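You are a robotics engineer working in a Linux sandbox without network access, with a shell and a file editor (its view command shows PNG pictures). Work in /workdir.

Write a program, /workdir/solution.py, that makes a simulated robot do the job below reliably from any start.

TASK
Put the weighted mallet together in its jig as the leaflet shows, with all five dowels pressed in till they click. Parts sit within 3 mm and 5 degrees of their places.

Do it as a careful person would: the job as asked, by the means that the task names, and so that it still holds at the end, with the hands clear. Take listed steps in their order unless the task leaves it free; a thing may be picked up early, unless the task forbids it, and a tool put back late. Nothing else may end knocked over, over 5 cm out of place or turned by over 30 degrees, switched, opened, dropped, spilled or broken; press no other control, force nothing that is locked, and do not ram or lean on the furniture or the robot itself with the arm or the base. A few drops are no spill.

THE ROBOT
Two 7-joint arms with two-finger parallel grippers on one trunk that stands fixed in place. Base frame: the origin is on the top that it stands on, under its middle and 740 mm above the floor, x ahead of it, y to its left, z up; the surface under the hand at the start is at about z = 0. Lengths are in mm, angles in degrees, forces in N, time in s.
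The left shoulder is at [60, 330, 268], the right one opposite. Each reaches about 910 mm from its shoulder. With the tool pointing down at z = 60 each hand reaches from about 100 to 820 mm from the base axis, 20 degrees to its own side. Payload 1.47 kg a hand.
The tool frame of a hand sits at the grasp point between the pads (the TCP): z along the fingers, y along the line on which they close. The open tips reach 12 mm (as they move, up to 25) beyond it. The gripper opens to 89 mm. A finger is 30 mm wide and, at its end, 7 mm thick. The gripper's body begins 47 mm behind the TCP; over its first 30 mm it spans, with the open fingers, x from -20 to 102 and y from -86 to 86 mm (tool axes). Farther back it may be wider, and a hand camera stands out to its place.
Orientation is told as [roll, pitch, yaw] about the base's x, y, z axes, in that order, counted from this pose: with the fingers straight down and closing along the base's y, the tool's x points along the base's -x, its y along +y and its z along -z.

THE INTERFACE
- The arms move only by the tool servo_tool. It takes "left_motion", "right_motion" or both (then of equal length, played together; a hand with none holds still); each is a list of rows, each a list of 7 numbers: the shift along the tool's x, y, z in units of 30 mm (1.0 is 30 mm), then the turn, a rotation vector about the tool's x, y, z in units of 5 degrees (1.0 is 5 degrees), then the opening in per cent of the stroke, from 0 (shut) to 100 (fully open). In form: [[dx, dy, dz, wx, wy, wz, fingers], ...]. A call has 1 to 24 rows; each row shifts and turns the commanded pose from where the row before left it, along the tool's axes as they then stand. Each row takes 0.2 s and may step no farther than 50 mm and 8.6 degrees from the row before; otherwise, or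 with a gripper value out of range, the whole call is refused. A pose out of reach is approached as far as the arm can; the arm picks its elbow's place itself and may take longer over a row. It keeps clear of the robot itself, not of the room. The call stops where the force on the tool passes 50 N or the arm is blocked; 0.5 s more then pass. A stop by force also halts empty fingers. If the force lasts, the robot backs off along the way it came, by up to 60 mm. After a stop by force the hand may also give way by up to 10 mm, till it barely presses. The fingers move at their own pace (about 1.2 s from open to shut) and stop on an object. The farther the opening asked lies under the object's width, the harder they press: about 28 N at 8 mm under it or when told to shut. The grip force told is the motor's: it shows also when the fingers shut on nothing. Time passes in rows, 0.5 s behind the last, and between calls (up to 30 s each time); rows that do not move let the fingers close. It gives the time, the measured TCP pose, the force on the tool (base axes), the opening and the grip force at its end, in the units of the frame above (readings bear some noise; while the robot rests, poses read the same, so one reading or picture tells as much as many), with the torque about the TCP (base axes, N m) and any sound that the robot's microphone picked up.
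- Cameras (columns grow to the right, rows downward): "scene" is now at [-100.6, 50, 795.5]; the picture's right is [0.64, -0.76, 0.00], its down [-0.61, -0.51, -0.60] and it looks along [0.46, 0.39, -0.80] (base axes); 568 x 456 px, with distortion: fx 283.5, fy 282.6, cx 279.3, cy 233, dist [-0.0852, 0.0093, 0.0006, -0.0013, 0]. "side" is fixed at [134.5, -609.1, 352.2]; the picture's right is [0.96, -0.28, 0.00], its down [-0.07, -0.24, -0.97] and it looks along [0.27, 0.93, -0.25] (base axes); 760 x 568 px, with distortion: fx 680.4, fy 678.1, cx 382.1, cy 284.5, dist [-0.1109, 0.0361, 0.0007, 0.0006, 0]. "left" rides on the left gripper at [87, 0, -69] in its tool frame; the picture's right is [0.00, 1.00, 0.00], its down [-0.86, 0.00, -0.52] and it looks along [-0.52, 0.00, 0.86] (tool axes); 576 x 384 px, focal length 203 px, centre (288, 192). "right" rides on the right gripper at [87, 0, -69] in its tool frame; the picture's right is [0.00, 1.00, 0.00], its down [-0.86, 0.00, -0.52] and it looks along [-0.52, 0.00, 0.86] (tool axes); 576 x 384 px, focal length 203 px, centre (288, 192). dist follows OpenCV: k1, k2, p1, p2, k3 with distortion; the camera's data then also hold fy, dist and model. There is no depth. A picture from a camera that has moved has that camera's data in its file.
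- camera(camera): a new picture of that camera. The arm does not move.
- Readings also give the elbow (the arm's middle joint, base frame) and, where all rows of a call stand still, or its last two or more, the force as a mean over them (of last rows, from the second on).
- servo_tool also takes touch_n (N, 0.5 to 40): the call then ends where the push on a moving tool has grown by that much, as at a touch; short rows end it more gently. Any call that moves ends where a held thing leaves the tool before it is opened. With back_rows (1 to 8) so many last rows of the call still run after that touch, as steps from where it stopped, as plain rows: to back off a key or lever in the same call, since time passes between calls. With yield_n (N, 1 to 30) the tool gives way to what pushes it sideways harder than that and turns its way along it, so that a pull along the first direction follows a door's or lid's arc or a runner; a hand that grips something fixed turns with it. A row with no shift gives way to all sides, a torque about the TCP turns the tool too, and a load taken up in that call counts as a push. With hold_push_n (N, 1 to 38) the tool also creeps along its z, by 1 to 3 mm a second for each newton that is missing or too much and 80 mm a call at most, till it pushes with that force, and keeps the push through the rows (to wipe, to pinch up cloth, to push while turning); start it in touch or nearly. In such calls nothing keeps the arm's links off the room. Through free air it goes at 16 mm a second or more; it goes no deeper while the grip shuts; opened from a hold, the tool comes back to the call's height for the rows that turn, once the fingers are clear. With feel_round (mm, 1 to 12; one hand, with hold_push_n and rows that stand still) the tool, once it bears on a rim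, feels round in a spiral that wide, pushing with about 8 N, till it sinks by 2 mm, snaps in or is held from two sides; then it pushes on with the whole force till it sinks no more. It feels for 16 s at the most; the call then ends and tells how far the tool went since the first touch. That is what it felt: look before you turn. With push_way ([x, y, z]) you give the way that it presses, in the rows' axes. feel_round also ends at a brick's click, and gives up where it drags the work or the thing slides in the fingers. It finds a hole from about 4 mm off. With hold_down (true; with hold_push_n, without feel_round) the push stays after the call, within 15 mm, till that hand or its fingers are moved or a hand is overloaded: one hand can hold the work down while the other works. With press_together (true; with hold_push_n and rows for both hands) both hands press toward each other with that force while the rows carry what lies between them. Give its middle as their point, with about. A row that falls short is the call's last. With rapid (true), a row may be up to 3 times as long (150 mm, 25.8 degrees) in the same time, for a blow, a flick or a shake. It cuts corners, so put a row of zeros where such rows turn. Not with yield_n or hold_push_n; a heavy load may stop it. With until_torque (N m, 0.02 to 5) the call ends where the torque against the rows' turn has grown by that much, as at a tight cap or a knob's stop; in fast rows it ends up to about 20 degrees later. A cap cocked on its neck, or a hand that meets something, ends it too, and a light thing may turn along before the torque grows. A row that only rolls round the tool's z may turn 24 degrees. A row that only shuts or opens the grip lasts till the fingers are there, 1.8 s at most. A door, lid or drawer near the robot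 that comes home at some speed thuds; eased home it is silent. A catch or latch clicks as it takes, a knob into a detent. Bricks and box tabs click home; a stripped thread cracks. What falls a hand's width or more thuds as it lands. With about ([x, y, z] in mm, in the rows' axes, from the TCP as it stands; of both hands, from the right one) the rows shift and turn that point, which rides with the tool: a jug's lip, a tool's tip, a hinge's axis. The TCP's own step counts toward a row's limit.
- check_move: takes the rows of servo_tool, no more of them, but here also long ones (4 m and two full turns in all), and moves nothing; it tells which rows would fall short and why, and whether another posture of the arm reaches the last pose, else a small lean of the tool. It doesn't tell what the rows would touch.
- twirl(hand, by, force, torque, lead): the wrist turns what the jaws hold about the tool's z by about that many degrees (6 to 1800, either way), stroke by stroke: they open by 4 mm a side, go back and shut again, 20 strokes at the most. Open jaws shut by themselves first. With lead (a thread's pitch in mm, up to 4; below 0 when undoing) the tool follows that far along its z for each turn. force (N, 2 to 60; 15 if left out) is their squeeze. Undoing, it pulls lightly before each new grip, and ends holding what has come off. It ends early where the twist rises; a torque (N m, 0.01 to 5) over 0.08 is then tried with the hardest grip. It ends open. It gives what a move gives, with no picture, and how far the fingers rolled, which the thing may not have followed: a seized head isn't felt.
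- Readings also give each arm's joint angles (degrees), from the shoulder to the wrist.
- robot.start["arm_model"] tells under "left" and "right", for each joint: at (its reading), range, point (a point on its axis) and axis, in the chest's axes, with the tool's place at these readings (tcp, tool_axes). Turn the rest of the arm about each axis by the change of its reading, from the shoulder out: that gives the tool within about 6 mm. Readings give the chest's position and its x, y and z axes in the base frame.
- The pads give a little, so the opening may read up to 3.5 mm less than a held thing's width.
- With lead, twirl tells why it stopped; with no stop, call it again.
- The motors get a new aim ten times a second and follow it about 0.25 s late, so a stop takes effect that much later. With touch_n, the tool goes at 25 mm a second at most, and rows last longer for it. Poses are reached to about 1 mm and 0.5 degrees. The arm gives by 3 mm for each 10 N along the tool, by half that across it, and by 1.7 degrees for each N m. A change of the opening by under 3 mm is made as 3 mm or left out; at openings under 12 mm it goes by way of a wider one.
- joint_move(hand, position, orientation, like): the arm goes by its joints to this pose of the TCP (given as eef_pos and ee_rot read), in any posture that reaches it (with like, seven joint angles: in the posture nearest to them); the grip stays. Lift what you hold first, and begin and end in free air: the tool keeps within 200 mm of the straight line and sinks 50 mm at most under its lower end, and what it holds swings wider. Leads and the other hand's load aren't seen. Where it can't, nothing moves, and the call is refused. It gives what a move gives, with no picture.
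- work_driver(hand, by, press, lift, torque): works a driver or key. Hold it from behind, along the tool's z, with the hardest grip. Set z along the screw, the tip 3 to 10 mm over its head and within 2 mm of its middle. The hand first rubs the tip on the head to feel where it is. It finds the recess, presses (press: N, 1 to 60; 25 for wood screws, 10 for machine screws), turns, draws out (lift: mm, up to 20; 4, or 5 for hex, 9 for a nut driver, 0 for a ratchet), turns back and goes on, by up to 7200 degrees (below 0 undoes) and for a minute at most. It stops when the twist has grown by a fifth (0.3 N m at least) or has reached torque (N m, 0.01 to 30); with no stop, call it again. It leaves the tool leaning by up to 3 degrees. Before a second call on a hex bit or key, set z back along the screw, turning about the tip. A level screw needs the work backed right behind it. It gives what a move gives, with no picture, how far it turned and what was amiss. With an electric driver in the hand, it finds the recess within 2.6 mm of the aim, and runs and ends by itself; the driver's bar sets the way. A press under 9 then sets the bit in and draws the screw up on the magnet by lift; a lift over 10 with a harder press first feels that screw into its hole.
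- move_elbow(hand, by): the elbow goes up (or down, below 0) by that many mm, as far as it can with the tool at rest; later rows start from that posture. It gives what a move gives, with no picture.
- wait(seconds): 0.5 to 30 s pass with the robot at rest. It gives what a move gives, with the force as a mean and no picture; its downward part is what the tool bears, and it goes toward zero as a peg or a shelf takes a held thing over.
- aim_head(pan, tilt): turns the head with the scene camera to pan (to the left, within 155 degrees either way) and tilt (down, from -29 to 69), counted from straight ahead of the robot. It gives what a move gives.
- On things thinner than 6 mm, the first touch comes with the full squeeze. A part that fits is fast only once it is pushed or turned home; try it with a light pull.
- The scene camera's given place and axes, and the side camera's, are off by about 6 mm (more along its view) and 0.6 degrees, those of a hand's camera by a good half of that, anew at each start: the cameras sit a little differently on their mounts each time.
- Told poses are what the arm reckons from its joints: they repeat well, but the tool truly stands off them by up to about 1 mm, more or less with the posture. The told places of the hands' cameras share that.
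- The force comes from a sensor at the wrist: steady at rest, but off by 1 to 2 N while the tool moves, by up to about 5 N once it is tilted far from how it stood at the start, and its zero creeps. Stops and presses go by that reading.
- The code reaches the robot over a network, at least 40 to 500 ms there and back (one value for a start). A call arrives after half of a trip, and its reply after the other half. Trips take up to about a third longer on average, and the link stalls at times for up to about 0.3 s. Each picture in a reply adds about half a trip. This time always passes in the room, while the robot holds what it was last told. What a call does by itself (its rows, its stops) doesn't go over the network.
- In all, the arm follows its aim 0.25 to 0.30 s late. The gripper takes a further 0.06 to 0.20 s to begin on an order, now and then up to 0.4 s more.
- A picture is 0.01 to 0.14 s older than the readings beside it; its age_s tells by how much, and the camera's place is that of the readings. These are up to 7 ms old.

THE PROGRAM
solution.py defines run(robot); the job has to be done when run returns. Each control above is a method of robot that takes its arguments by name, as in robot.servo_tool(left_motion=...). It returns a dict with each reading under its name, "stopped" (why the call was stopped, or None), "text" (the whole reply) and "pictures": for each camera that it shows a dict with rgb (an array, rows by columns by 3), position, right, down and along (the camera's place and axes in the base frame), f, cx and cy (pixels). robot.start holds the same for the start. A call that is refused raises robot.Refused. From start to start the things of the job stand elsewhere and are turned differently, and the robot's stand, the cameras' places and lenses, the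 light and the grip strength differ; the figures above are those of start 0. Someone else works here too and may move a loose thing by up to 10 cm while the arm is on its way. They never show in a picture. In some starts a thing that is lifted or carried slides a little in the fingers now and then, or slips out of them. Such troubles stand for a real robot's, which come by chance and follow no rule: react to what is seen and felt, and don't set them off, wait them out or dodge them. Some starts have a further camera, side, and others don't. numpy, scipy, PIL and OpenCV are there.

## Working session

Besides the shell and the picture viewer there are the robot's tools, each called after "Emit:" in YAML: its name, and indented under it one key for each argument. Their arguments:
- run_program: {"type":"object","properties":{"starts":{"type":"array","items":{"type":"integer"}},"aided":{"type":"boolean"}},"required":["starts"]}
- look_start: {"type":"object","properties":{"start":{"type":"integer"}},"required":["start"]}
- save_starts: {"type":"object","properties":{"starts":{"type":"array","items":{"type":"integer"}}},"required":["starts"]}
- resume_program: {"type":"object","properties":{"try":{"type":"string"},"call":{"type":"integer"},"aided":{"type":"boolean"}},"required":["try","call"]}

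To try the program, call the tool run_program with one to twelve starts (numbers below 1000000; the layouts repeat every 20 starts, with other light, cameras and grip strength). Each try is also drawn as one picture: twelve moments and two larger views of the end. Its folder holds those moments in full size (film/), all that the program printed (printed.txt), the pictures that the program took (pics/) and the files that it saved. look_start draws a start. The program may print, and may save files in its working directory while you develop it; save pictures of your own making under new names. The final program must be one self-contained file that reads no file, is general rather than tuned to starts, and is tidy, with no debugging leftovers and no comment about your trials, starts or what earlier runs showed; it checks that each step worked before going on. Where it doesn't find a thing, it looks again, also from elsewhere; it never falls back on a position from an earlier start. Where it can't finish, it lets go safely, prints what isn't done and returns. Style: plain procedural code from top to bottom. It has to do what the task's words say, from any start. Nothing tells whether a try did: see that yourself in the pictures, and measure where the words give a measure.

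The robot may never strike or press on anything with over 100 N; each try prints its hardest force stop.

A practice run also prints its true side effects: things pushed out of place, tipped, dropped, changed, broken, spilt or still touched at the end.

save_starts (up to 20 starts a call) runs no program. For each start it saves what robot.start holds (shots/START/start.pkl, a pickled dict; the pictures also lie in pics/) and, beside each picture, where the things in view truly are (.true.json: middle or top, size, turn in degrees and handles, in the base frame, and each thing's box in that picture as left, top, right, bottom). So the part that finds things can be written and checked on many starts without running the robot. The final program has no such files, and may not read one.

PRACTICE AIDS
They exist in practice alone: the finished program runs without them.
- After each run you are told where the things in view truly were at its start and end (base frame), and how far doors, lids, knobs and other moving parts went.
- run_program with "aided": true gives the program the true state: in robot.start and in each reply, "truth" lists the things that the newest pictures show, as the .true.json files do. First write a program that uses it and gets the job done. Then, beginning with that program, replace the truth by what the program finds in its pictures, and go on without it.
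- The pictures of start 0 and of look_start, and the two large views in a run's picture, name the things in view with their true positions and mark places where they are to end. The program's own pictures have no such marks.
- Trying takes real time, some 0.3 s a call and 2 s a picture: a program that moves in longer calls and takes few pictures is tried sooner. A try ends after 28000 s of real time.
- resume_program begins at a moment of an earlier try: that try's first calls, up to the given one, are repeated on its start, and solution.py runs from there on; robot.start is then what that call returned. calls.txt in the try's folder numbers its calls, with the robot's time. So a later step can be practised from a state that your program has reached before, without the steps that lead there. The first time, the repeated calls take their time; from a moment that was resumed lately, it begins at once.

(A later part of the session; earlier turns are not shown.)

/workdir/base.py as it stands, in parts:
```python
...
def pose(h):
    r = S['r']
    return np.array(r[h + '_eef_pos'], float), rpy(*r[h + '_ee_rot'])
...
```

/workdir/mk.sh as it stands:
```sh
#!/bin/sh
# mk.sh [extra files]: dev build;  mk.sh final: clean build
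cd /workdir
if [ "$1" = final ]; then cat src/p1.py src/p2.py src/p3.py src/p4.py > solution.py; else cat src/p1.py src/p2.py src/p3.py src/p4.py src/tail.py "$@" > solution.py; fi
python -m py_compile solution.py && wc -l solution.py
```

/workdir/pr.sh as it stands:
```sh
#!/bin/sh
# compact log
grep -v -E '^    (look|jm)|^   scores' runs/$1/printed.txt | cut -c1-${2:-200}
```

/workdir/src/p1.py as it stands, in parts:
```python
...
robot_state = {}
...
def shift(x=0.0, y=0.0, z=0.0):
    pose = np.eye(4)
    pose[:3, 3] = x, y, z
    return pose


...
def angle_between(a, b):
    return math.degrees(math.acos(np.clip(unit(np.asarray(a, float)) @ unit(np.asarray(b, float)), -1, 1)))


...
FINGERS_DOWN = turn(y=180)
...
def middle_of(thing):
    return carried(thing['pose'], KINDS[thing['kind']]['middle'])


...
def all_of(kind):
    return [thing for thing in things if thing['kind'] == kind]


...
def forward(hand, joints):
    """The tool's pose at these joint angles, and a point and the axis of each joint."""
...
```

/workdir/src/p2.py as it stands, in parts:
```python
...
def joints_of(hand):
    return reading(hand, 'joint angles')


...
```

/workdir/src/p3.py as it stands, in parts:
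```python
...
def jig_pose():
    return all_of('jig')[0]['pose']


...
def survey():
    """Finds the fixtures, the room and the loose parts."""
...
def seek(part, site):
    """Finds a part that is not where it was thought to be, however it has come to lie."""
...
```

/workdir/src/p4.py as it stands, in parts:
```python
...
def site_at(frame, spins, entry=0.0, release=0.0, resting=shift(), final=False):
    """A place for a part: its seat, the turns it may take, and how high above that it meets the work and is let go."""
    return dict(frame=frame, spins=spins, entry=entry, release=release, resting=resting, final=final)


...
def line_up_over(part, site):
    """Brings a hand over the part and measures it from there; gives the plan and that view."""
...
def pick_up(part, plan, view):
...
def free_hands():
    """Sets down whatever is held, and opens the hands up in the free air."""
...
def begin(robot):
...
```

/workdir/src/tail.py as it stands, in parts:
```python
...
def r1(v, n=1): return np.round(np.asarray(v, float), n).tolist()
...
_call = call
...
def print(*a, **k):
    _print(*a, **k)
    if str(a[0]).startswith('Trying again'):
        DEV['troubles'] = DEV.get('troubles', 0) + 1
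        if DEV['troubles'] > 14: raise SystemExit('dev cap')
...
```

```bash
cd /workdir; ./pr.sh 008_start2 190 | sed -n '/STEP (.weight/,$p' | head -60; echo; ./pr.sh 008_start2 190 | grep -E "Trying|STEP"; ./pr.sh 008_start1 190 | grep -E "Trying|STEP"; ./pr.sh 008_start5 190 | head -40
```

```text
STEP ('weight', 0, 41) [625s] real 304
  confirm True [0.61, 0.57] weight [220.8, 195.5, 10.5] yaw -0.0 tilt 0.0 | err [-2.2, -0.5, -0.5] ttilt 0
  pick left final head 0 tilt 0 w 20+20 tcp [0.0, 0.0, 34.1]
    REFUSED joint_move was refused: it found no way there; nothing moved [-17.0, -13.0, 33.0, 146.0, -106.0, -16.0, -115.0] -> [-13.0, -7.0, 17.0, 142.0, -53.0, 13.0, -62.0] [558.0, 286.0, 1
Trying again, as joint_move was refused: it found no way there; nothing moved.
    REFUSED joint_move was refused: it found no way there; nothing moved [-17.0, -13.0, 33.0, 146.0, -106.0, -16.0, -115.0] -> [-5.0, -19.0, 17.0, 153.0, -53.0, 14.0, -54.0] [494.0, 243.0, 1
Trying again, as joint_move was refused: it found no way there; nothing moved.
    servo [430.9, 96.3, 34.2] aim [429.3, 96.3, 28.9] F [-1.1, 0.3, 0.3] gap 19.6  stopped in row 3 (left hand): the force on the tool changed by as much
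  seek weight [444.1, 88.5, 16.3] yaw 106.6 tilt 40.6 | err [-56.9, -163.5, 5.3] ttilt 0 [674s]
  settled 0.44 (3 views) weight [461.3, 140.5, 9.4] yaw 149.0 tilt 88.1 | err [-0.7, 0.5, -0.6] ttilt 90
  settled 0.31 (3 views) weight [504.6, 249.9, 29.6] yaw -2.0 tilt 86.4 | err [3.6, -2.1, 18.6] ttilt 0
  settled 0.00 (3 views) weight [503.0, 254.9, 20.1] yaw -0.1 tilt 85.6 | err [2.0, 2.9, 9.1] ttilt 0
  settled 0.25 (3 views) weight [463.2, 139.7, 16.0] yaw -0.2 tilt 19.5 | err [1.2, -0.3, 6.0] ttilt 90
  settled 0.00 (3 views) weight [459.4, 147.7, 6.1] yaw 0.3 tilt 24.8 | err [-2.6, 7.7, -3.9] ttilt 90
  seated 0.00
  settled 0.50 (3 views) weight [461.6, 140.2, 9.7] yaw 150.7 tilt 88.4 | err [-0.4, 0.2, -0.3] ttilt 90
  seated 0.00
  seek found weight [461.6, 140.2, 9.7] yaw 150.7 tilt 88.4 | err [-0.4, 0.2, -0.3] ttilt 90
  confirm True [0.67, 0.29, 0.02] weight [461.1, 139.8, 9.7] yaw 150.8 tilt 88.4 | err [-0.9, -0.2, -0.3] ttilt 90
  pick left spare [354.0, 296.0, 16.0] head 61 tilt 15 w 21+5 tcp [-26.1, 8.0, 10.5]
  grip 0.64 d [-1.0, 0.1, -0.8] rot [-0.0, -0.0, 0.0] reg [-0.6, -0.2, -0.1] weight [352.9, 295.7, 93.0] yaw 113.2 tilt 89.9 | err [-0.1, -0.3, 1.0] ttilt 91
  grip 0.37 d [-1.8, 0.3, 2.9] rot [-0.0, -14.0, 0.0] reg [-0.7, -0.3, -0.7] weight [351.3, 295.1, 30.2] yaw 179.3 tilt 89.9 | err [-2.7, -0.9, -1.8] ttilt 91
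  grip 0.60 d [-0.1, 0.1, -0.9] rot [0.0, -0.0, 0.0] reg [-0.2, -0.4, -0.5] weight [354.8, 295.1, 34.1] yaw -72.4 tilt 90.2 | err [-2.2, -0.9, -1.9] ttilt 92
  grip 0.61 d [0.2, -0.0, -0.4] rot [-0.0, -0.0, 0.0] reg [-0.3, -0.5, -0.5] weight [353.6, 295.5, 33.2] yaw 132.3 tilt 89.8 | err [-2.4, -0.5, -0.8] ttilt 91
    servo [343.4, 296.9, 49.9] aim [342.6, 296.9, 47.3] F [-0.5, 0.2, 1.0] gap 21.1  stopped in row 6 (left hand): the force on the tool changed by as much
  lowered True height -0.2 (release 0.0, entry 0.0)
  confirm False [0.17, 0.0, 0.0] weight [354.0, 295.7, 26.0] yaw 90.0 tilt 90.0 | err [5.0, -1.3, 0.0] ttilt 90
Trying again, as the weight is not where it was.
  seek weight [354.0, 295.7, 26.0] yaw 90.0 tilt 90.0 | err [5.0, -1.3, 0.0] ttilt 90 [802s]
  settled 0.20 (3 views) weight [348.9, 297.0, 27.8] yaw 0.8 tilt 11.0 | err [-0.1, -0.0, 1.8] ttilt 90
  settled 0.00 (3 views) weight [349.3, 296.7, 20.1] yaw -6.4 tilt 88.5 | err [0.3, -0.3, -5.9] ttilt 90
  settled 0.00 (3 views) weight [347.1, 308.7, 14.7] yaw 0.0 tilt 31.2 | err [-1.9, 11.7, -11.3] ttilt 90
  settled 0.00 (3 views) weight [349.4, 296.7, 18.9] yaw 12.1 tilt 83.4 | err [0.4, -0.3, -7.1] ttilt 90
  seated 0.01
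  settled 0.20 (3 views) weight [349.1, 296.2, 28.5] yaw 0.9 tilt 10.2 | err [0.1, -0.8, 2.5] ttilt 90
  seated 0.02
  settled 0.19 (3 views) weight [349.0, 296.4, 28.0] yaw -0.1 tilt 9.7 | err [0.0, -0.6, 2.0] ttilt 90
  seated 0.02
  settled 0.19 (15 views) weight [349.1, 296.6, 27.3] yaw 0.2 tilt 9.5 | err [0.1, -0.4, 1.3] ttilt 90
  settled 0.00 (15 views) weight [348.6, 296.5, 19.7] yaw 177.1 tilt 95.6 | err [-0.4, -0.5, -6.3] ttilt 90
  settled 0.09 (15 views) weight [450.2, -28.6, 16.6] yaw 177.9 tilt 101.7 | err [-50.8, -280.6, 5.6] ttilt 0
  settled 0.08 (15 views) weight [449.8, -112.1, 10.7] yaw -2.2 tilt 11.0 | err [-51.2, -364.1, -0.3] ttilt 0
  settled 0.00 (15 views) weight [448.9, -106.3, 4.3] yaw 177.3 tilt 102.8 | err [-52.1, -358.3, -6.7] ttilt 0
  seated 0.01
  settled 0.18 (3 views) weight [348.9, 296.1, 28.0] yaw 0.2 tilt 9.9 | err [-0.1, -0.9, 2.0] ttilt 90
  seated 0.01
  settled 0.19 (3 views) weight [349.2, 296.0, 27.7] yaw -0.7 tilt 10.5 | err [0.2, -1.0, 1.7] ttilt 90
  seated 0.01
  settled 0.19 (27 views) weight [349.1, 296.5, 26.9] yaw 0.0 tilt 10.0 | err [0.1, -0.5, 0.9] ttilt 90
  settled 0.00 (27 views) weight [348.3, 296.6, 19.5] yaw 178.5 tilt 98.5 | err [-0.7, -0.4, -6.5] ttilt 90
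  settled 0.00 (27 views) weight [446.3, -124.2, -8.5] yaw 1.1 tilt 21.6 | err [-54.7, -376.2, -19.5] ttilt 0
  settled 0.09 (27 views) weight [450.2, -29.2, 16.0] yaw 173.6 tilt 103.5 | err [-50.8, -281.2, 5.0] ttilt 0
  settled 0.00 (27 views) weight [447.1, -128.0, -8.3] yaw -175.5 tilt 98.4 | err [-53.9, -380.0, -19.3] ttilt 0
  seated 0.01
  settled 0.17 (3 views) weight [348.8, 296.4, 27.7] yaw -0.1 tilt 9.6 | err [-0.2, -0.6, 1.7] ttilt 90
  seated 0.02
  settled 0.18 (3 views) weight [348.7, 296.1, 27.9] yaw -1.1 tilt 11.6 | err [-0.3, -0.9, 1.9] ttilt 90
  seated 0.01
Trying again, as the weight was not found.
  seek weight [354.0, 295.7, 26.0] yaw 90.0 tilt 90.0 | err [5.0, -1.3, 0.0] ttilt 90 [1027s]

STEP ('marked cheek', 0, 0) [52s] real 55
STEP ('dowel', -19.5, 41) [111s] real 75
STEP ('dowel', -19.5, -41) [184s] real 104
STEP ('dowel', 0, 0) [254s] real 134
STEP ('dowel', 19.5, 41) [333s] real 170
STEP ('dowel', 19.5, -41) [411s] real 205
STEP ('handle', 0, 0) [493s] real 242
STEP ('block', 0, 41) [537s] real 261
STEP ('block', 0, -41) [583s] real 282
STEP ('weight', 0, 41) [625s] real 304
Trying again, as joint_move was refused: it found no way there; nothing moved.
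Trying again, as joint_move was refused: it found no way there; nothing moved.
Trying again, as the weight is not where it was.
Trying again, as the weight was not found.
Trying again, as the weight was not found.
STEP ('marked cheek', 0, 0) [46s] real 51
STEP ('dowel', -19.5, 41) [102s] real 74
STEP ('dowel', -19.5, -41) [165s] real 101
STEP ('dowel', 0, 0) [229s] real 133
STEP ('dowel', 19.5, 41) [280s] real 157
STEP ('dowel', 19.5, -41) [340s] real 187
STEP ('handle', 0, 0) [396s] real 211
Trying again, as the handle slipped out of the fingers.
STEP ('block', 0, 41) [474s] real 251
STEP ('block', 0, -41) [512s] real 272
STEP ('weight', 0, 41) [548s] real 295
Trying again, as the fingers did not close on the weight.
Trying again, as the weight is not where it was.
STEP ('weight', 0, -41) [648s] real 348
STEP ('red cheek', 0, 0) [706s] real 383
survey [51s] mount [1.6, 1.1, 3.7] [0.56, 0.04, -0.05]
   ('jig', [415.7, 100.4, 0.0], 0.08) 
   ('rack', [330.8, -60.1, 0.0], 0.06) 
   ('wall', [0.0, 487.3, 0.0], 0.0) 
   ('leaflet', [506.7, 84.5, 0.0], -2.92) 
   ('leaflet', [531.6, -614.5, 0.0], 0.08) 
   marked cheek [213.1, 362.3, 9.0] yaw 35.9 tilt 0.0 | err [0.1, 0.3, 0.0] dyaw -0.1 ttilt 0 
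   red cheek [449.3, 376.7, 9.0] yaw 0.4 tilt 0.0 | err [0.3, 0.7, 0.0] dyaw 0.4 ttilt 0 
   handle [329.8, 242.5, 11.0] yaw -3.0 tilt 0.0 | err [0.8, 0.5, -0.0] dyaw -0.0 ttilt 0 
   block [98.9, -188.0, 11.0] yaw 69.6 tilt 0.0 | err [1.9, -0.0, 0.0] dyaw -0.4 ttilt 0 
   block [325.7, 70.2, 11.0] yaw 0.1 tilt 0.0 | err [-212.3, 255.2, 0.0] dyaw 69.1 ttilt 0 LOST
   weight [437.8, -109.5, 10.5] yaw 0.1 tilt 0.0 | err [0.8, -0.5, -0.5] ttilt 0 
   weight [462.6, -37.1, 10.5] yaw 0.1 tilt 0.0 | err [1.6, -0.1, -0.5] ttilt 0 
STEP ('marked cheek', 0, 0) [51s] real 56
  confirm True [0.83, 0.79, 0.32] marked cheek [212.6, 362.2, 9.0] yaw 36.0 tilt 0.0 | err [-0.4, 0.2, 0.0] dyaw -0.0 ttilt 0
  pick left final head -54 tilt 10 w 58+20 tcp [0.0, -1.1, 29.4]
    REFUSED joint_move was refused: it found no way there; nothing moved [12.0, -9.0, 2.0, 149.0, 131.0, -24.0, 131.0] -> [21.0, -5.0, 1.0, 145.0, 73.0, 6.0, 119.0] [522.0, 193.0, 168.0]
Trying again, as joint_move was refused: it found no way there; nothing moved.
    REFUSED joint_move was refused: it found no way there; nothing moved [12.0, -9.0, 2.0, 149.0, 131.0, -24.0, 131.0] -> [22.0, -9.0, 1.0, 148.0, 90.0, 1.0, 98.0] [503.0, 222.0, 170.0]
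Trying again, as joint_move was refused: it found no way there; nothing moved.
    servo [406.2, 374.2, 49.5] aim [405.1, 374.2, 45.6] F [-0.3, -0.2, -0.1] gap 58.0  stopped in row 6 (left hand): the force on the tool changed by as much
  seek marked cheek [414.8, 376.2, 31.0] yaw -20.9 tilt 24.1 | err [201.8, 14.2, 22.0] dyaw -56.9 ttilt 0 [104s]
  settled 0.00 (3 views) marked cheek [411.6, 376.3, 19.0] yaw 165.6 tilt 7.4 | err [1.6, 0.3, -5.0] dyaw -0.4 ttilt 21
  settled 0.00 (3 views) marked cheek [397.9, 321.9, 14.3] yaw 168.1 tilt 8.6 | err [-12.1, -54.1, -9.7] dyaw 2.1 ttilt 21
  seated 0.05
  settled 0.00 (3 views) marked cheek [411.1, 376.5, 17.6] yaw 166.0 tilt 6.9 | err [1.1, 0.5, -6.4] dyaw -0.0 ttilt 21
  seated 0.05
  settled 0.00 (3 views) marked cheek [399.3, 326.9, 15.8] yaw 169.7 tilt 9.7 | err [-10.7, -49.1, -8.2] dyaw 3.7 ttilt 21
  seated 0.06
  seated 0.07
  seated 0.07
Trying again, as the marked cheek was not found.
  seek marked cheek [414.8, 376.2, 31.0] yaw -20.9 tilt 24.1 | err [4.8, 0.2, 7.0] dyaw -6.9 ttilt 21 [211s]
  settled 0.00 (3 views) marked cheek [410.9, 376.6, 17.0] yaw 166.1 tilt 7.2 | err [0.9, 0.6, -7.0] dyaw 0.1 ttilt 21
  settled 0.00 (3 views) marked cheek [397.7, 321.2, 13.8] yaw 168.1 tilt 8.9 | err [-12.3, -54.8, -10.2] dyaw 2.1 ttilt 21
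  seated 0.05
  settled 0.00 (3 views) marked cheek [410.7, 376.8, 16.9] yaw 166.1 tilt 6.9 | err [0.7, 0.8, -7.1] dyaw 0.1 ttilt 21
  seated 0.06
  settled 0.00 (3 views) marked cheek [399.3, 325.6, 16.2] yaw 168.7 tilt 7.3 | err [-10.7, -50.4, -7.8] dyaw 2.7 ttilt 21
  seated 0.07
```

```bash
cd /workdir; grep -n -B12 -A6 REFUSED runs/008_start2/printed.txt | cut -c1-230 | head -40; grep -n -B10 -A3 REFUSED runs/008_start5/printed.txt | cut -c1-230 | head -40; grep -n -B6 -A12 "Trying" runs/008_start1/printed.txt | cut -c1-200
```

```text
174-  grip 0.73 d [-0.1, -0.0, 0.1] rot [0.0, -0.0, 0.0] reg [-0.8, -0.8, -0.1] block [464.0, 308.4, 84.1] yaw 179.7 tilt 0.2 | err [-1.0, -1.6, -0.9] dyaw -0.3 ttilt 0
175-    servo [463.8, 309.5, 77.2] aim [464.2, 309.6, 53.7] F [-0.1, -0.6, -0.6] gap 58.1  stopped in row 15 (left hand): the force on the tool changed by as muc
176-  lowered True height 20.7 (release 0, entry 40)
177-    look 47 inspect [625s]
178-  inspect -1.3 [0.79, 0.78, 0.18, 0.18, 0.21, 0.24, 0.24, 0.1, 0.13, 0.12, 0.09] off [-0.2, 0.0, -1.3] block [463.4, 308.6, 35.7] yaw -0.5 tilt 0.2 | err [-0.6, -1.4, -1.3] dyaw 0.5 ttilt 0
179-STEP ('weight', 0, 41) [625s] real 304
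180-    jm left [403.0, 72.0, 160.0] like [-6.0, -10.0, 29.0, 146.0, -110.0, -12.0, -76.0] got [-4.0, -10.0, 27.0, 146.0, -112.0, -12.0, -73.0] 
181-    jm left [222.0, 195.0, 99.0] like [-18.0, -13.0, 50.0, 150.0, -164.0, -40.0, -161.0] got [-14.0, -13.0, 47.0, 150.0, -165.0, -39.0, -159.0] 
182-    look 48 line_up_over [637s]
183-  confirm True [0.61, 0.57] weight [220.8, 195.5, 10.5] yaw -0.0 tilt 0.0 | err [-2.2, -0.5, -0.5] ttilt 0
184-  pick left final head 0 tilt 0 w 20+20 tcp [0.0, 0.0, 34.1]
185-    jm left [429.0, 96.0, 181.0] like [-18.0, -13.0, 34.0, 146.0, -106.0, -16.0, -115.0] got [-17.0, -13.0, 33.0, 146.0, -106.0, -16.0, -115.0] 
186:    REFUSED joint_move was refused: it found no way there; nothing moved [-17.0, -13.0, 33.0, 146.0, -106.0, -16.0, -115.0] -> [-13.0, -7.0, 17.0, 142.0, -53.0, 13.0, -62.0] [558.0, 286.0, 199.0]
187-Trying again, as joint_move was refused: it found no way there; nothing moved.
188:    REFUSED joint_move was refused: it found no way there; nothing moved [-17.0, -13.0, 33.0, 146.0, -106.0, -16.0, -115.0] -> [-5.0, -19.0, 17.0, 153.0, -53.0, 14.0, -54.0] [494.0, 243.0, 196.0]
189-Trying again, as joint_move was refused: it found no way there; nothing moved.
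190-    servo [430.9, 96.3, 34.2] aim [429.3, 96.3, 28.9] F [-1.1, 0.3, 0.3] gap 19.6  stopped in row 3 (left hand): the force on the tool changed by as much
191-  seek weight [444.1, 88.5, 16.3] yaw 106.6 tilt 40.6 | err [-56.9, -163.5, 5.3] ttilt 0 [674s]
192-    jm left [444.0, 88.0, 150.0] like [32.0, 3.0, 0.0, 128.0, 0.0, 50.0, 102.0] got [16.0, 3.0, 16.0, 128.0, -1.0, 50.0, 103.0] 
193-    look 49 look_at [684s]
194-    look 50 look_at [689s]
28-   weight [437.8, -109.5, 10.5] yaw 0.1 tilt 0.0 | err [0.8, -0.5, -0.5] ttilt 0 
29-   weight [462.6, -37.1, 10.5] yaw 0.1 tilt 0.0 | err [1.6, -0.1, -0.5] ttilt 0 
30-STEP ('marked cheek', 0, 0) [51s] real 56
31-    jm left [475.0, 228.0, 297.0] like [-1.0, -36.0, 10.0, 156.0, 90.0, 27.0, 71.0] got [-0.0, -36.0, 9.0, 156.0, 90.0, 28.0, 70.0] 
32-    jm left [429.0, 376.0, 178.0] like [2.0, -24.0, 5.0, 156.0, 130.0, -8.0, 105.0] got [1.0, -24.0, 6.0, 156.0, 131.0, -7.0, 104.0] 
33-    jm left [214.0, 361.0, 99.0] like [5.0, -12.0, 0.0, 156.0, 169.0, -43.0, 139.0] got [3.0, -12.0, 1.0, 156.0, 169.0, -42.0, 138.0] 
34-    look 7 line_up_over [75s]
35-  confirm True [0.83, 0.79, 0.32] marked cheek [212.6, 362.2, 9.0] yaw 36.0 tilt 0.0 | err [-0.4, 0.2, 0.0] dyaw -0.0 ttilt 0
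36-  pick left final head -54 tilt 10 w 58+20 tcp [0.0, -1.1, 29.4]
37-    jm left [405.0, 374.0, 134.0] like [15.0, -10.0, 0.0, 150.0, 130.0, -24.0, 131.0] got [12.0, -9.0, 2.0, 149.0, 131.0, -24.0, 131.0] 
38:    REFUSED joint_move was refused: it found no way there; nothing moved [12.0, -9.0, 2.0, 149.0, 131.0, -24.0, 131.0] -> [21.0, -5.0, 1.0, 145.0, 73.0, 6.0, 119.0] [522.0, 193.0, 168.0]
39-Trying again, as joint_move was refused: it found no way there; nothing moved.
40:    REFUSED joint_move was refused: it found no way there; nothing moved [12.0, -9.0, 2.0, 149.0, 131.0, -24.0, 131.0] -> [22.0, -9.0, 1.0, 148.0, 90.0, 1.0, 98.0] [503.0, 222.0, 170.0]
41-Trying again, as joint_move was refused: it found no way there; nothing moved.
42-    servo [406.2, 374.2, 49.5] aim [405.1, 374.2, 45.6] F [-0.3, -0.2, -0.1] gap 58.0  stopped in row 6 (left hand): the force on the tool changed by as much
43-  seek marked cheek [414.8, 376.2, 31.0] yaw -20.9 tilt 24.1 | err [201.8, 14.2, 22.0] dyaw -56.9 ttilt 0 [104s]
140-    look 35 inspect [396s]
141-  inspect -0.7 [0.56, 0.39, 0.42, 0.51, 0.5] off [0.2, -0.3, -0.7] dowel [484.1, 109.8, 38.3] yaw 0.5 tilt 0.0 | err [0.1, 0.8, -0.7] ttilt 1
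142-STEP ('handle', 0, 0) [396s] real 211
143-    look 36 line_up_over [400s]
144-  confirm True [0.72, 0.68, 0.58] handle [347.8, 282.4, 11.0] yaw -0.8 tilt 0.0 | err [-0.2, 0.4, 0.0] dyaw 0.2 ttilt 0
145-  pick left final head -1 tilt 0 w 32+20 tcp [-88.0, 0.0, 31.6]
146:Trying again, as the handle slipped out of the fingers.
147-  seek handle [348.2, 281.8, 86.0] yaw -0.9 tilt 0.2 | err [0.2, -0.2, 75.0] dyaw 0.1 ttilt 0 [411s]
148-    look 37 look_at [415s]
149-    look 38 look_at [418s]
150-    look 39 look_at [422s]
151-  settled 0.75 (3 views) handle [349.7, 291.0, 9.5] yaw 3.8 tilt 0.9 | err [0.7, 0.0, -1.5] dyaw -0.2 ttilt 0
152-  settled 0.48 (3 views) handle [319.4, 289.0, 9.3] yaw 3.7 tilt 1.4 | err [-29.6, -2.0, -1.7] dyaw -0.3 ttilt 0
153-  settled 0.43 (3 views) handle [419.5, 295.9, 12.0] yaw 3.9 tilt 3.0 | err [70.5, 4.9, 1.0] dyaw -0.1 ttilt 0
154-  settled 0.00 (3 views) handle [347.6, 291.0, 10.1] yaw -176.2 tilt 4.5 | err [-1.4, -0.0, -0.9] dyaw -0.2 ttilt 0
155-  settled 0.00 (3 views) handle [318.4, 289.0, 8.7] yaw -176.1 tilt 5.2 | err [-30.6, -2.0, -2.3] dyaw -0.1 ttilt 0
156-  seated 0.16
157-    look 40 look_at [431s]
158-    look 41 look_at [435s]
--
201-    look 56 inspect [548s]
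202-  inspect -1.4 [0.77, 0.75, 0.17, 0.13, 0.21, 0.22, 0.22, 0.23, 0.14, 0.18, 0.11] off [-0.1, -0.1, -1.4] block [464.3, 109.9, 35.6] yaw 0.5 tilt 0.1 | err [-0.7, -1.1, -1.4] dyaw 0.5 ttilt 0
203-STEP ('weight', 0, 41) [548s] real 295
204-    look 57 line_up_over [553s]
205-  confirm True [0.72, 0.68, 0.1] weight [366.1, -155.2, 10.5] yaw 0.3 tilt 0.0 | err [0.1, -0.2, -0.5] ttilt 0
206-  pick left final head 0 tilt 0 w 20+20 tcp [0.0, 0.0, 34.1]
207:Trying again, as the fingers did not close on the weight.
208-    look 58 line_up_over [568s]
209-  confirm False [0.24, 0.1, 0.05] weight [366.1, -155.2, 10.5] yaw 0.3 tilt 0.0 | err [-2.9, -64.2, -0.5] ttilt 0
210:Trying again, as the weight is not where it was.
211-  seek weight [366.1, -155.2, 10.5] yaw 0.3 tilt 0.0 | err [-2.9, -64.2, -0.5] ttilt 0 [568s]
212-    look 59 look_at [571s]
213-    look 60 look_at [575s]
214-    look 61 look_at [578s]
215-  settled 0.78 (3 views) weight [438.7, -191.4, 10.1] yaw -0.0 tilt 0.4 | err [-0.3, 0.6, -0.9] ttilt 0
216-  settled 0.00 (3 views) weight [439.4, -191.3, 3.6] yaw 3.4 tilt 87.1 | err [0.4, 0.7, -7.4] ttilt 0
217-  settled 0.11 (3 views) weight [450.7, -297.0, 12.3] yaw -0.1 tilt 1.8 | err [11.7, -105.0, 1.3] ttilt 0
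218-  settled 0.00 (3 views) weight [450.7, -232.2, 4.7] yaw -89.1 tilt 107.1 | err [11.7, -40.2, -6.3] ttilt 0
219-  settled 0.07 (3 views) weight [453.2, -305.8, 6.7] yaw 3.9 tilt 73.3 | err [14.2, -113.8, -4.3] ttilt 0
220-  seated 0.00
221-    look 62 look_at [585s]
222-    look 63 look_at [588s]
```

```bash
cd /workdir; cat > src/x_flip.py <<'E'

def jm(like, note=''):
    like = np.array(like, float); pose = forward('left', like)[0]
    angles = Rotation.from_matrix((pose @ FINGERS_DOWN)[:3, :3]).as_euler('xyz', degrees=True)
    t0 = robot_state['reading']['time_s']; j0 = joints_of('left')
    try:
        s = _call('joint_move', hand='left', position=pose[:3, 3].tolist(), orientation=angles.tolist(), like=like.tolist())
        robot_state['aim']['left'] = pose
        print('  OK ', note, r1(j0, 0), '->', r1(like, 0), 'got', r1(joints_of('left'), 0), 'pos', r1(pose[:3, 3], 0), 'tilt %.0f' % angle_between(pose[:3, 2], (0, 0, -1)), 'dt %.1f' % (robot_state['reading']['time_s'] - t0), s)
        return True
    except Refusal as e:
        print('  REF', note, r1(j0, 0), '->', r1(like, 0), 'pos', r1(pose[:3, 3], 0), 'tilt %.0f' % angle_between(pose[:3, 2], (0, 0, -1)))
        return False
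def series():
    A = [-17, -23, 33, 140, -106, -16, -115]
    for B in ([-13, -17, 17, 136, -53, 13, -62], [-13, -17, 17, 136, -53, 25, -62], [-17, -23, 33, 140, -106, 16, -115], [-17, -23, 33, 140, -106, 2, -115]):
        jm([0, -20, 0, 140, -50, -20, -50]); jm(A); jm(B, '***')
    print(' gates')
    for a, b in (([20, -20, 0, 150, 0, 30, 0], [20, -20, 0, 150, -160, -30, -160]), ([20, -20, 0, 150, 0, 30, 0], [20, -20, 0, 150, 160, -30, 160]), ([20, -20, 0, 145, 0, 45, 0], [20, -20, 0, 145, 160, -45, 160])):
        jm(a); jm(b, 'flip'); jm(a, 'back')
    print(' steps')
    for j in ([20, -20, 0, 150, 0, 30, 0], [20, -20, 0, 150, 80, 15, 80], [20, -20, 0, 150, 80, -15, 80], [20, -20, 0, 150, 160, -30, 160], [20, -20, 0, 150, 80, -15, 80], [20, -20, 0, 150, 80, 15, 80], [20, -20, 0, 150, 0, 30, 0]):
        jm(j)
def run(robot):
    begin(robot); survey()
    jm([20, -20, 0, 150, 0, 30, 0])
    print('UNLOADED'); series()
    part = max(all_of('block'), key=lambda t: middle_of(t)[0])
    plan, view = line_up_over(part, site_at(jig_pose() @ shift(-110, 0, 16), range(0, 360, 45)))
    pick_up(part, plan, view)
    jm([20, -20, 0, 150, 0, 30, 0])
    print('LOADED'); series()
E
./mk.sh src/x_flip.py
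```

```text
1624 solution.py
```

Emit:
run_program:
  starts: [2]
  aided: true

```text
start 2: the program crashed; ended at 162 s after 64 calls; force stops 0; side effects: none; picture: runs/009_start2/film.png
truly, at the start (base frame, mm): marked cheek middle [121.0, 613.0, 9.0], turned -130.0 degrees; mallet handle middle [261.0, 489.0, 11.0], turned -85.0 degrees; red cheek middle [396.0, 596.0, 9.0], turned 153.0 degrees; core block middle [264.0, 105.0, 11.0], turned -23.0 degrees; brass weight middle [223.0, 196.0, 11.0], turned 105.0 degrees; core block middle [458.0, 67.0, 11.0], turned 140.0 degrees; brass weight middle [501.0, 252.0, 11.0], turned 93.0 degrees; dowel middle [308.0, 212.0, 31.0], turned -90.0 degrees; dowel middle [344.0, 168.0, 31.0], turned -90.0 degrees; dowel middle [380.0, 212.0, 31.0], turned -90.0 degrees; dowel middle [416.0, 168.0, 31.0], turned -90.0 degrees; dowel middle [452.0, 212.0, 31.0], turned -90.0 degrees; vice screw middle [376.0, -51.0, 18.0], turned -89.0 degrees; vice screw middle [376.0, -121.0, 18.0], turned -91.0 degrees; leaflet middle [663.0, 420.0, 133.0], turned -94.0 degrees; vice screw middle [376.0, -186.0, 18.0], turned -88.0 degrees
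truly, at the end (base frame, mm): marked cheek middle [121.0, 613.0, 9.0], turned -130.0 degrees; mallet handle middle [261.0, 489.0, 11.0], turned -85.0 degrees; red cheek middle [396.0, 596.0, 9.0], turned 153.0 degrees; core block middle [264.0, 105.0, 11.0], turned -23.0 degrees; brass weight middle [223.0, 196.0, 11.0], turned 105.0 degrees; core block middle [461.0, 66.0, 11.0], turned 139.0 degrees; brass weight middle [501.0, 252.0, 11.0], turned 93.0 degrees; dowel middle [308.0, 212.0, 31.0], turned -90.0 degrees; dowel middle [344.0, 168.0, 31.0], turned -90.0 degrees; dowel middle [380.0, 212.0, 31.0], turned -90.0 degrees; dowel middle [416.0, 168.0, 31.0], turned -90.0 degrees; dowel middle [452.0, 212.0, 31.0], turned -90.0 degrees; vice screw middle [376.0, -51.0, 18.0], turned -89.0 degrees; vice screw middle [376.0, -121.0, 18.0], turned -91.0 degrees; vice screw middle [376.0, -186.0, 18.0], turned -88.0 degrees; padauk socket knob middle [365.0, -532.0, 17.0], turned -68.0 degrees
 305.0, 278.0] tilt 54 dt 2.2 
    jm left [347.0, 294.0, 151.0] like [20.0, -20.0, 0.0, 150.0, 160.0, -30.0, 160.0] got [20.0, -20.0, 0.0, 150.0, 160.0, -30.0, 160.0] 
  OK   [16.0, -20.0, 3.0, 150.0, 82.0, -13.0, 78.0] -> [20.0, -20.0, 0.0, 150.0, 160.0, -30.0, 160.0] got [20.0, -20.0, 0.0, 150.0, 160.0, -30.0, 160.0] pos [347.0, 294.0, 151.0] tilt 24 dt 2.8 
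    jm left [524.0, 305.0, 278.0] like [20.0, -20.0, 0.0, 150.0, 80.0, -15.0, 80.0] got [17.0, -20.0, 2.0, 150.0, 81.0, -14.0, 80.0] 
  OK   [20.0, -20.0, 0.0, 150.0, 160.0, -30.0, 160.0] -> [20.0, -20.0, 0.0, 150.0, 80.0, -15.0, 80.0] got [17.0, -20.0, 2.0, 150.0, 81.0, -14.0, 80.0] pos [524.0, 305.0, 278.0] tilt 54 dt 2.7 
    jm left [496.0, 182.0, 236.0] like [20.0, -20.0, 0.0, 150.0, 80.0, 15.0, 80.0] got [21.0, -20.0, -1.0, 150.0, 79.0, 14.0, 80.0] 
  OK   [17.0, -20.0, 2.0, 150.0, 81.0, -14.0, 80.0] -> [20.0, -20.0, 0.0, 150.0, 80.0, 15.0, 80.0] got [21.0, -20.0, -1.0, 150.0, 79.0, 14.0, 80.0] pos [496.0, 182.0, 236.0] tilt 49 dt 1.8 
  OK   [21.0, -20.0, -1.0, 150.0, 79.0, 14.0, 80.0] -> [20.0, -20.0, 0.0, 150.0, 0.0, 30.0, 0.0] got [19.0, -20.0, 2.0, 150.0, 1.0, 30.0, -1.0] pos [452.0, 187.0, 195.0] tilt 20 dt 2.8 
    look 8 line_up_over [150s]
  confirm True [0.87, 0.83, 0.12] block [457.9, 66.3, 11.0] yaw 49.7 tilt 0.0 | err [-0.1, -0.7, 0.0] dyaw -0.3 ttilt 0
  pick left spare [354.0, 350.0, 16.0] head -40 tilt 0 w 58+20 tcp [0.0, 0.0, 28.1]
Traceback (most recent call last):
  File "solution.py", line 1622, in run
    pick_up(part, plan, view)
    ~~~~~~~^^^^^^^^^^^^^^^^^^
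  File "solution.py", line 1512, in g
    r = f(*a, **k)
  File "solution.py", line 1277, in pick_up
    rise(hand)
    ~~~~^^^^^^
  File "solution.py", line 474, in rise
    if target[2, 3] > aim[2, 3] + 2 and glide(hand, target):
                                        ~~~~~^^^^^^^^^^^^^^
  File "solution.py", line 440, in glide
    stopped = call('servo_tool', **options)
  File "solution.py", line 1538, in call
    try: return _call(control, **k)
                ~~~~~^^^^^^^^^^^^^^
  File "solution.py", line 1512, in g
    r = f(*a, **k)
  File "solution.py", line 424, in call
    raise Trouble(f"the {thing['kind']} slipped out of the fingers")
<run_path>.Trouble: the block slipped out of the fingers
```

```bash
cd /workdir; sed -n '/UNLOADED/,$p' runs/009_start2/printed.txt | sed 's/\.0//g' | cut -c1-200
```

```text
UNLOADED
  OK   [19, -20, 1, 150, 0, 30, -0] -> [0, -20, 0, 140, -50, -20, -50] got [0, -20, -1, 139, -53, -20, -48] pos [573, 211, 441] tilt 74 dt 2.2 
    jm left [465, 84, 282] like [-17, -23, 33, 140, -106, -16, -115] got [-16, -23, 32, 141, -104, -16, -117] 
  OK   [0, -20, -1, 139, -53, -20, -48] -> [-17, -23, 33, 140, -106, -16, -115] got [-16, -23, 32, 141, -104, -16, -117] pos [465, 84, 282] tilt 53 dt 2.4 
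  OK  *** [-16, -23, 32, 141, -104, -16, -117] -> [-13, -17, 17, 136, -53, 13, -62] got [-14, -17, 18, 136, -52, 13, -63] pos [591, 278, 342] tilt 54 dt 2.3 
  OK   [-14, -17, 18, 136, -52, 13, -63] -> [0, -20, 0, 140, -50, -20, -50] got [0, -20, 0, 141, -47, -20, -53] pos [573, 211, 441] tilt 74 dt 1.8 
    jm left [465, 84, 282] like [-17, -23, 33, 140, -106, -16, -115] got [-16, -23, 33, 140, -108, -16, -113] 
  OK   [0, -20, 0, 141, -47, -20, -53] -> [-17, -23, 33, 140, -106, -16, -115] got [-16, -23, 33, 140, -108, -16, -113] pos [465, 84, 282] tilt 53 dt 2.7 
  OK  *** [-16, -23, 33, 140, -108, -16, -113] -> [-13, -17, 17, 136, -53, 25, -62] got [-13, -17, 17, 136, -52, 25, -63] pos [576, 324, 319] tilt 50 dt 2.2 
  OK   [-13, -17, 17, 136, -52, 25, -63] -> [0, -20, 0, 140, -50, -20, -50] got [2, -20, -1, 140, -48, -20, -52] pos [573, 211, 441] tilt 74 dt 2.1 
    jm left [465, 84, 282] like [-17, -23, 33, 140, -106, -16, -115] got [-16, -23, 32, 140, -108, -16, -114] 
  OK   [2, -20, -1, 140, -48, -20, -52] -> [-17, -23, 33, 140, -106, -16, -115] got [-16, -23, 32, 140, -108, -16, -114] pos [465, 84, 282] tilt 53 dt 2.5 
    jm left [549, 192, 321] like [-17, -23, 33, 140, -106, 16, -115] got [-16, -23, 32, 140, -106, 16, -115] 
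  OK  *** [-16, -23, 32, 140, -108, -16, -114] -> [-17, -23, 33, 140, -106, 16, -115] got [-16, -23, 32, 140, -106, 16, -115] pos [549, 192, 321] tilt 69 dt 2 
  OK   [-16, -23, 32, 140, -106, 16, -115] -> [0, -20, 0, 140, -50, -20, -50] got [-2, -20, 1, 140, -52, -20, -48] pos [573, 211, 441] tilt 74 dt 2.6 
    jm left [465, 84, 282] like [-17, -23, 33, 140, -106, -16, -115] got [-16, -23, 32, 140, -108, -16, -114] 
  OK   [-2, -20, 1, 140, -52, -20, -48] -> [-17, -23, 33, 140, -106, -16, -115] got [-16, -23, 32, 140, -108, -16, -114] pos [465, 84, 282] tilt 53 dt 2.4 
    jm left [520, 141, 298] like [-17, -23, 33, 140, -106, 2, -115] got [-15, -23, 31, 140, -107, 3, -114] 
  OK  *** [-16, -23, 32, 140, -108, -16, -114] -> [-17, -23, 33, 140, -106, 2, -115] got [-15, -23, 31, 140, -107, 3, -114] pos [520, 141, 298] tilt 61 dt 1.7 
 gates
  OK   [-15, -23, 31, 140, -107, 3, -114] -> [20, -20, 0, 150, 0, 30, 0] got [18, -20, 2, 150, 2, 30, -1] pos [452, 187, 195] tilt 20 dt 3.5 
    jm left [302, 173, 151] like [20, -20, 0, 150, -160, -30, -160] got [20, -20, -0, 150, -160, -30, -160] 
  OK  flip [18, -20, 2, 150, 2, 30, -1] -> [20, -20, 0, 150, -160, -30, -160] got [20, -20, -0, 150, -160, -30, -160] pos [302, 173, 151] tilt 24 dt 4.3 
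  OK  back [20, -20, -0, 150, -160, -30, -160] -> [20, -20, 0, 150, 0, 30, 0] got [20, -20, -0, 150, 0, 30, -0] pos [452, 187, 195] tilt 20 dt 4.4 
  OK   [20, -20, -0, 150, 0, 30, -0] -> [20, -20, 0, 150, 0, 30, 0] got [20, -20, -0, 150, 0, 30, -0] pos [452, 187, 195] tilt 20 dt 1.2 
    jm left [347, 294, 151] like [20, -20, 0, 150, 160, -30, 160] got [18, -20, 2, 150, 161, -30, 159] 
  OK  flip [20, -20, -0, 150, 0, 30, -0] -> [20, -20, 0, 150, 160, -30, 160] got [18, -20, 2, 150, 161, -30, 159] pos [347, 294, 151] tilt 24 dt 4.5 
  OK  back [18, -20, 2, 150, 161, -30, 159] -> [20, -20, 0, 150, 0, 30, 0] got [19, -20, 1, 150, 0, 30, -0] pos [452, 187, 195] tilt 20 dt 4.3 
  OK   [19, -20, 1, 150, 0, 30, -0] -> [20, -20, 0, 145, 0, 45, 0] got [19, -20, 1, 145, 0, 45, -0] pos [428, 196, 199] tilt 10 dt 1.5 
    jm left [322, 318, 183] like [20, -20, 0, 145, 160, -45, 160] got [18, -20, 1, 145, 161, -45, 159] 
  OK  flip [19, -20, 1, 145, 0, 45, -0] -> [20, -20, 0, 145, 160, -45, 160] got [18, -20, 1, 145, 161, -45, 159] pos [322, 318, 183] tilt 18 dt 4.3 
  OK  back [18, -20, 1, 145, 161, -45, 159] -> [20, -20, 0, 145, 0, 45, 0] got [19, -20, 1, 145, 1, 45, -1] pos [428, 196, 199] tilt 10 dt 5.1 
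 steps
  OK   [19, -20, 1, 145, 1, 45, -1] -> [20, -20, 0, 150, 0, 30, 0] got [19, -20, 1, 150, 1, 30, -1] pos [452, 187, 195] tilt 20 dt 1.5 
    jm left [496, 182, 236] like [20, -20, 0, 150, 80, 15, 80] got [22, -20, -2, 150, 79, 14, 81] 
  OK   [19, -20, 1, 150, 1, 30, -1] -> [20, -20, 0, 150, 80, 15, 80] got [22, -20, -2, 150, 79, 14, 81] pos [496, 182, 236] tilt 49 dt 2.8 
    jm left [524, 305, 278] like [20, -20, 0, 150, 80, -15, 80] got [16, -20, 3, 150, 82, -13, 78] 
  OK   [22, -20, -2, 150, 79, 14, 81] -> [20, -20, 0, 150, 80, -15, 80] got [16, -20, 3, 150, 82, -13, 78] pos [524, 305, 278] tilt 54 dt 2.2 
    jm left [347, 294, 151] like [20, -20, 0, 150, 160, -30, 160] got [20, -20, 0, 150, 160, -30, 160] 
  OK   [16, -20, 3, 150, 82, -13, 78] -> [20, -20, 0, 150, 160, -30, 160] got [20, -20, 0, 150, 160, -30, 160] pos [347, 294, 151] tilt 24 dt 2.8 
    jm left [524, 305, 278] like [20, -20, 0, 150, 80, -15, 80] got [17, -20, 2, 150, 81, -14, 80] 
  OK   [20, -20, 0, 150, 160, -30, 160] -> [20, -20, 0, 150, 80, -15, 80] got [17, -20, 2, 150, 81, -14, 80] pos [524, 305, 278] tilt 54 dt 2.7 
    jm left [496, 182, 236] like [20, -20, 0, 150, 80, 15, 80] got [21, -20, -1, 150, 79, 14, 80] 
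  OK   [17, -20, 2, 150, 81, -14, 80] -> [20, -20, 0, 150, 80, 15, 80] got [21, -20, -1, 150, 79, 14, 80] pos [496, 182, 236] tilt 49 dt 1.8 
  OK   [21, -20, -1, 150, 79, 14, 80] -> [20, -20, 0, 150, 0, 30, 0] got [19, -20, 2, 150, 1, 30, -1] pos [452, 187, 195] tilt 20 dt 2.8 
    look 8 line_up_over [150s]
  confirm True [0.87, 0.83, 0.12] block [457.9, 66.3, 11] yaw 49.7 tilt 0 | err [-0.1, -0.7, 0] dyaw -0.3 ttilt 0
  pick left spare [354, 350, 16] head -40 tilt 0 w 58+20 tcp [0, 0, 28.1]
Traceback (most recent call last):
  File "solution.py", line 1622, in run
    pick_up(part, plan, view)
    ~~~~~~~^^^^^^^^^^^^^^^^^^
  File "solution.py", line 1512, in g
    r = f(*a, **k)
  File "solution.py", line 1277, in pick_up
    rise(hand)
    ~~~~^^^^^^
  File "solution.py", line 474, in rise
    if target[2, 3] > aim[2, 3] + 2 and glide(hand, target):
                                        ~~~~~^^^^^^^^^^^^^^
  File "solution.py", line 440, in glide
    stopped = call('servo_tool', **options)
  File "solution.py", line 1538, in call
    try: return _call(control, **k)
                ~~~~~^^^^^^^^^^^^^^
  File "solution.py", line 1512, in g
    r = f(*a, **k)
  File "solution.py", line 424, in call
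    raise Trouble(f"the {thing['kind']} slipped out of the fingers")
<run_path>.Trouble: the block slipped out of the fingers
```

```bash
cd /workdir; python - <<'E'
p=open('src/x_flip.py').read()
p=p[:p.index('def run(robot):')]+'''def run(robot):
    begin(robot); survey()
    part = max(all_of('block'), key=lambda t: middle_of(t)[0])
    site = site_at(jig_pose() @ shift(-110, 0, 16), range(0, 360, 45))
    for _ in range(3):
        try:
            free_hands()
            if part.get('lost'): seek(part, site)
            plan, view = line_up_over(part, site)
            pick_up(part, plan, view)
            jm([20, -20, 0, 150, 0, 30, 0])
            print('LOADED'); series()
            print(' tilts')
            for j6 in (20, 10, 0, -10, -20, -30, -40):
                jm([20, -20, 0, 150, 0, j6, 0])
            return
        except Trouble as t: print(t)
'''
open('src/x_flip.py','w').write(p)
E
./mk.sh src/x_flip.py
```

```text
1632 solution.py
```

Emit:
run_program:
  starts: [2]
  aided: true

```text
start 2: the program ran to its end; ended at 138 s after 72 calls; force stops 0; side effects: ml core1 is still touched; picture: runs/010_start2/film.png
truly, at the start (base frame, mm): marked cheek middle [121.0, 613.0, 9.0], turned -130.0 degrees; mallet handle middle [261.0, 489.0, 11.0], turned -85.0 degrees; red cheek middle [396.0, 596.0, 9.0], turned 153.0 degrees; core block middle [264.0, 105.0, 11.0], turned -23.0 degrees; brass weight middle [223.0, 196.0, 11.0], turned 105.0 degrees; core block middle [458.0, 67.0, 11.0], turned 140.0 degrees; brass weight middle [501.0, 252.0, 11.0], turned 93.0 degrees; dowel middle [308.0, 212.0, 31.0], turned -90.0 degrees; dowel middle [344.0, 168.0, 31.0], turned -90.0 degrees; dowel middle [380.0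, 212.0, 31.0], turned -90.0 degrees; dowel middle [416.0, 168.0, 31.0], turned -90.0 degrees; dowel middle [452.0, 212.0, 31.0], turned -90.0 degrees; vice screw middle [376.0, -51.0, 18.0], turned -89.0 degrees; vice screw middle [376.0, -121.0, 18.0], turned -91.0 degrees; leaflet middle [663.0, 420.0, 133.0], turned -94.0 degrees; vice screw middle [376.0, -186.0, 18.0], turned -88.0 degrees
truly, at the end (base frame, mm): marked cheek middle [121.0, 613.0, 9.0], turned -130.0 degrees; mallet handle middle [261.0, 489.0, 11.0], turned -85.0 degrees; red cheek middle [396.0, 596.0, 9.0], turned 153.0 degrees; core block middle [264.0, 105.0, 11.0], turned -23.0 degrees; brass weight middle [223.0, 196.0, 11.0], turned 105.0 degrees; core block middle [561.0, 147.0, 481.0], turned -20.0 degrees; brass weight middle [501.0, 252.0, 11.0], turned 93.0 degrees; dowel middle [308.0, 212.0, 31.0], turned -90.0 degrees; dowel middle [344.0, 168.0, 31.0], turned -90.0 degrees; dowel middle [380.0, 212.0, 31.0], turned -90.0 degrees; dowel middle [416.0, 168.0, 31.0], turned -90.0 degrees; dowel middle [452.0, 212.0, 31.0], turned -90.0 degrees; padauk socket knob middle [365.0, -532.0, 17.0], turned -68.0 degrees; vice screw middle [376.0, -186.0, 18.0], turned -88.0 degrees; walnut socket knob middle [365.0, -668.0, 17.0], turned -79.0 degrees; leaflet middle [674.0, -360.0, 133.0], turned -90.0 degrees
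, 150.0, 81.0, -15.0, 80.0] 
  OK   [20.0, -20.0, -0.0, 150.0, 80.0, 15.0, 80.0] -> [20.0, -20.0, 0.0, 150.0, 80.0, -15.0, 80.0] got [19.0, -20.0, 1.0, 150.0, 81.0, -15.0, 80.0] pos [524.0, 305.0, 278.0] tilt 54 dt 1.8 
  REF  [19.0, -20.0, 1.0, 150.0, 81.0, -15.0, 80.0] -> [20.0, -20.0, 0.0, 150.0, 160.0, -30.0, 160.0] pos [347.0, 294.0, 151.0] tilt 24
    jm left [524.0, 305.0, 278.0] like [20.0, -20.0, 0.0, 150.0, 80.0, -15.0, 80.0] got [19.0, -20.0, 1.0, 150.0, 81.0, -15.0, 80.0] 
  OK   [19.0, -20.0, 1.0, 150.0, 81.0, -15.0, 80.0] -> [20.0, -20.0, 0.0, 150.0, 80.0, -15.0, 80.0] got [19.0, -20.0, 1.0, 150.0, 81.0, -15.0, 80.0] pos [524.0, 305.0, 278.0] tilt 54 dt 1.6 
    jm left [496.0, 182.0, 236.0] like [20.0, -20.0, 0.0, 150.0, 80.0, 15.0, 80.0] got [21.0, -20.0, -1.0, 150.0, 80.0, 15.0, 80.0] 
  OK   [19.0, -20.0, 1.0, 150.0, 81.0, -15.0, 80.0] -> [20.0, -20.0, 0.0, 150.0, 80.0, 15.0, 80.0] got [21.0, -20.0, -1.0, 150.0, 80.0, 15.0, 80.0] pos [496.0, 182.0, 236.0] tilt 49 dt 1.8 
  OK   [21.0, -20.0, -1.0, 150.0, 80.0, 15.0, 80.0] -> [20.0, -20.0, 0.0, 150.0, 0.0, 30.0, 0.0] got [19.0, -20.0, 1.0, 150.0, 1.0, 30.0, -0.0] pos [452.0, 187.0, 195.0] tilt 20 dt 3.8 
 tilts
  OK   [19.0, -20.0, 1.0, 150.0, 1.0, 30.0, -0.0] -> [20.0, -20.0, 0.0, 150.0, 0.0, 20.0, 0.0] got [19.0, -20.0, 1.0, 150.0, 1.0, 20.0, -1.0] pos [483.0, 176.0, 225.0] tilt 30 dt 1.3 
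  OK   [19.0, -20.0, 1.0, 150.0, 1.0, 20.0, -1.0] -> [20.0, -20.0, 0.0, 150.0, 0.0, 10.0, 0.0] got [19.0, -20.0, 1.0, 150.0, 2.0, 10.0, -1.0] pos [509.0, 166.0, 260.0] tilt 40 dt 1.4 
  OK   [19.0, -20.0, 1.0, 150.0, 2.0, 10.0, -1.0] -> [20.0, -20.0, 0.0, 150.0, 0.0, 0.0, 0.0] got [20.0, -20.0, 0.0, 150.0, 2.0, 0.0, -2.0] pos [529.0, 159.0, 300.0] tilt 50 dt 1.3 
  OK   [20.0, -20.0, 0.0, 150.0, 2.0, 0.0, -2.0] -> [20.0, -20.0, 0.0, 150.0, 0.0, -10.0, 0.0] got [21.0, -20.0, -0.0, 150.0, 2.0, -10.0, -2.0] pos [542.0, 154.0, 343.0] tilt 60 dt 1.4 
  OK   [21.0, -20.0, -0.0, 150.0, 2.0, -10.0, -2.0] -> [20.0, -20.0, 0.0, 150.0, 0.0, -20.0, 0.0] got [22.0, -20.0, -1.0, 150.0, 2.0, -20.0, -2.0] pos [548.0, 152.0, 388.0] tilt 70 dt 1.4 
  OK   [22.0, -20.0, -1.0, 150.0, 2.0, -20.0, -2.0] -> [20.0, -20.0, 0.0, 150.0, 0.0, -30.0, 0.0] got [22.0, -20.0, -1.0, 150.0, 1.0, -30.0, -1.0] pos [546.0, 153.0, 433.0] tilt 80 dt 1.4 
  OK   [22.0, -20.0, -1.0, 150.0, 1.0, -30.0, -1.0] -> [20.0, -20.0, 0.0, 150.0, 0.0, -40.0, 0.0] got [22.0, -20.0, -1.0, 150.0, 1.0, -40.0, -1.0] pos [537.0, 156.0, 477.0] tilt 90 dt 1.4
```

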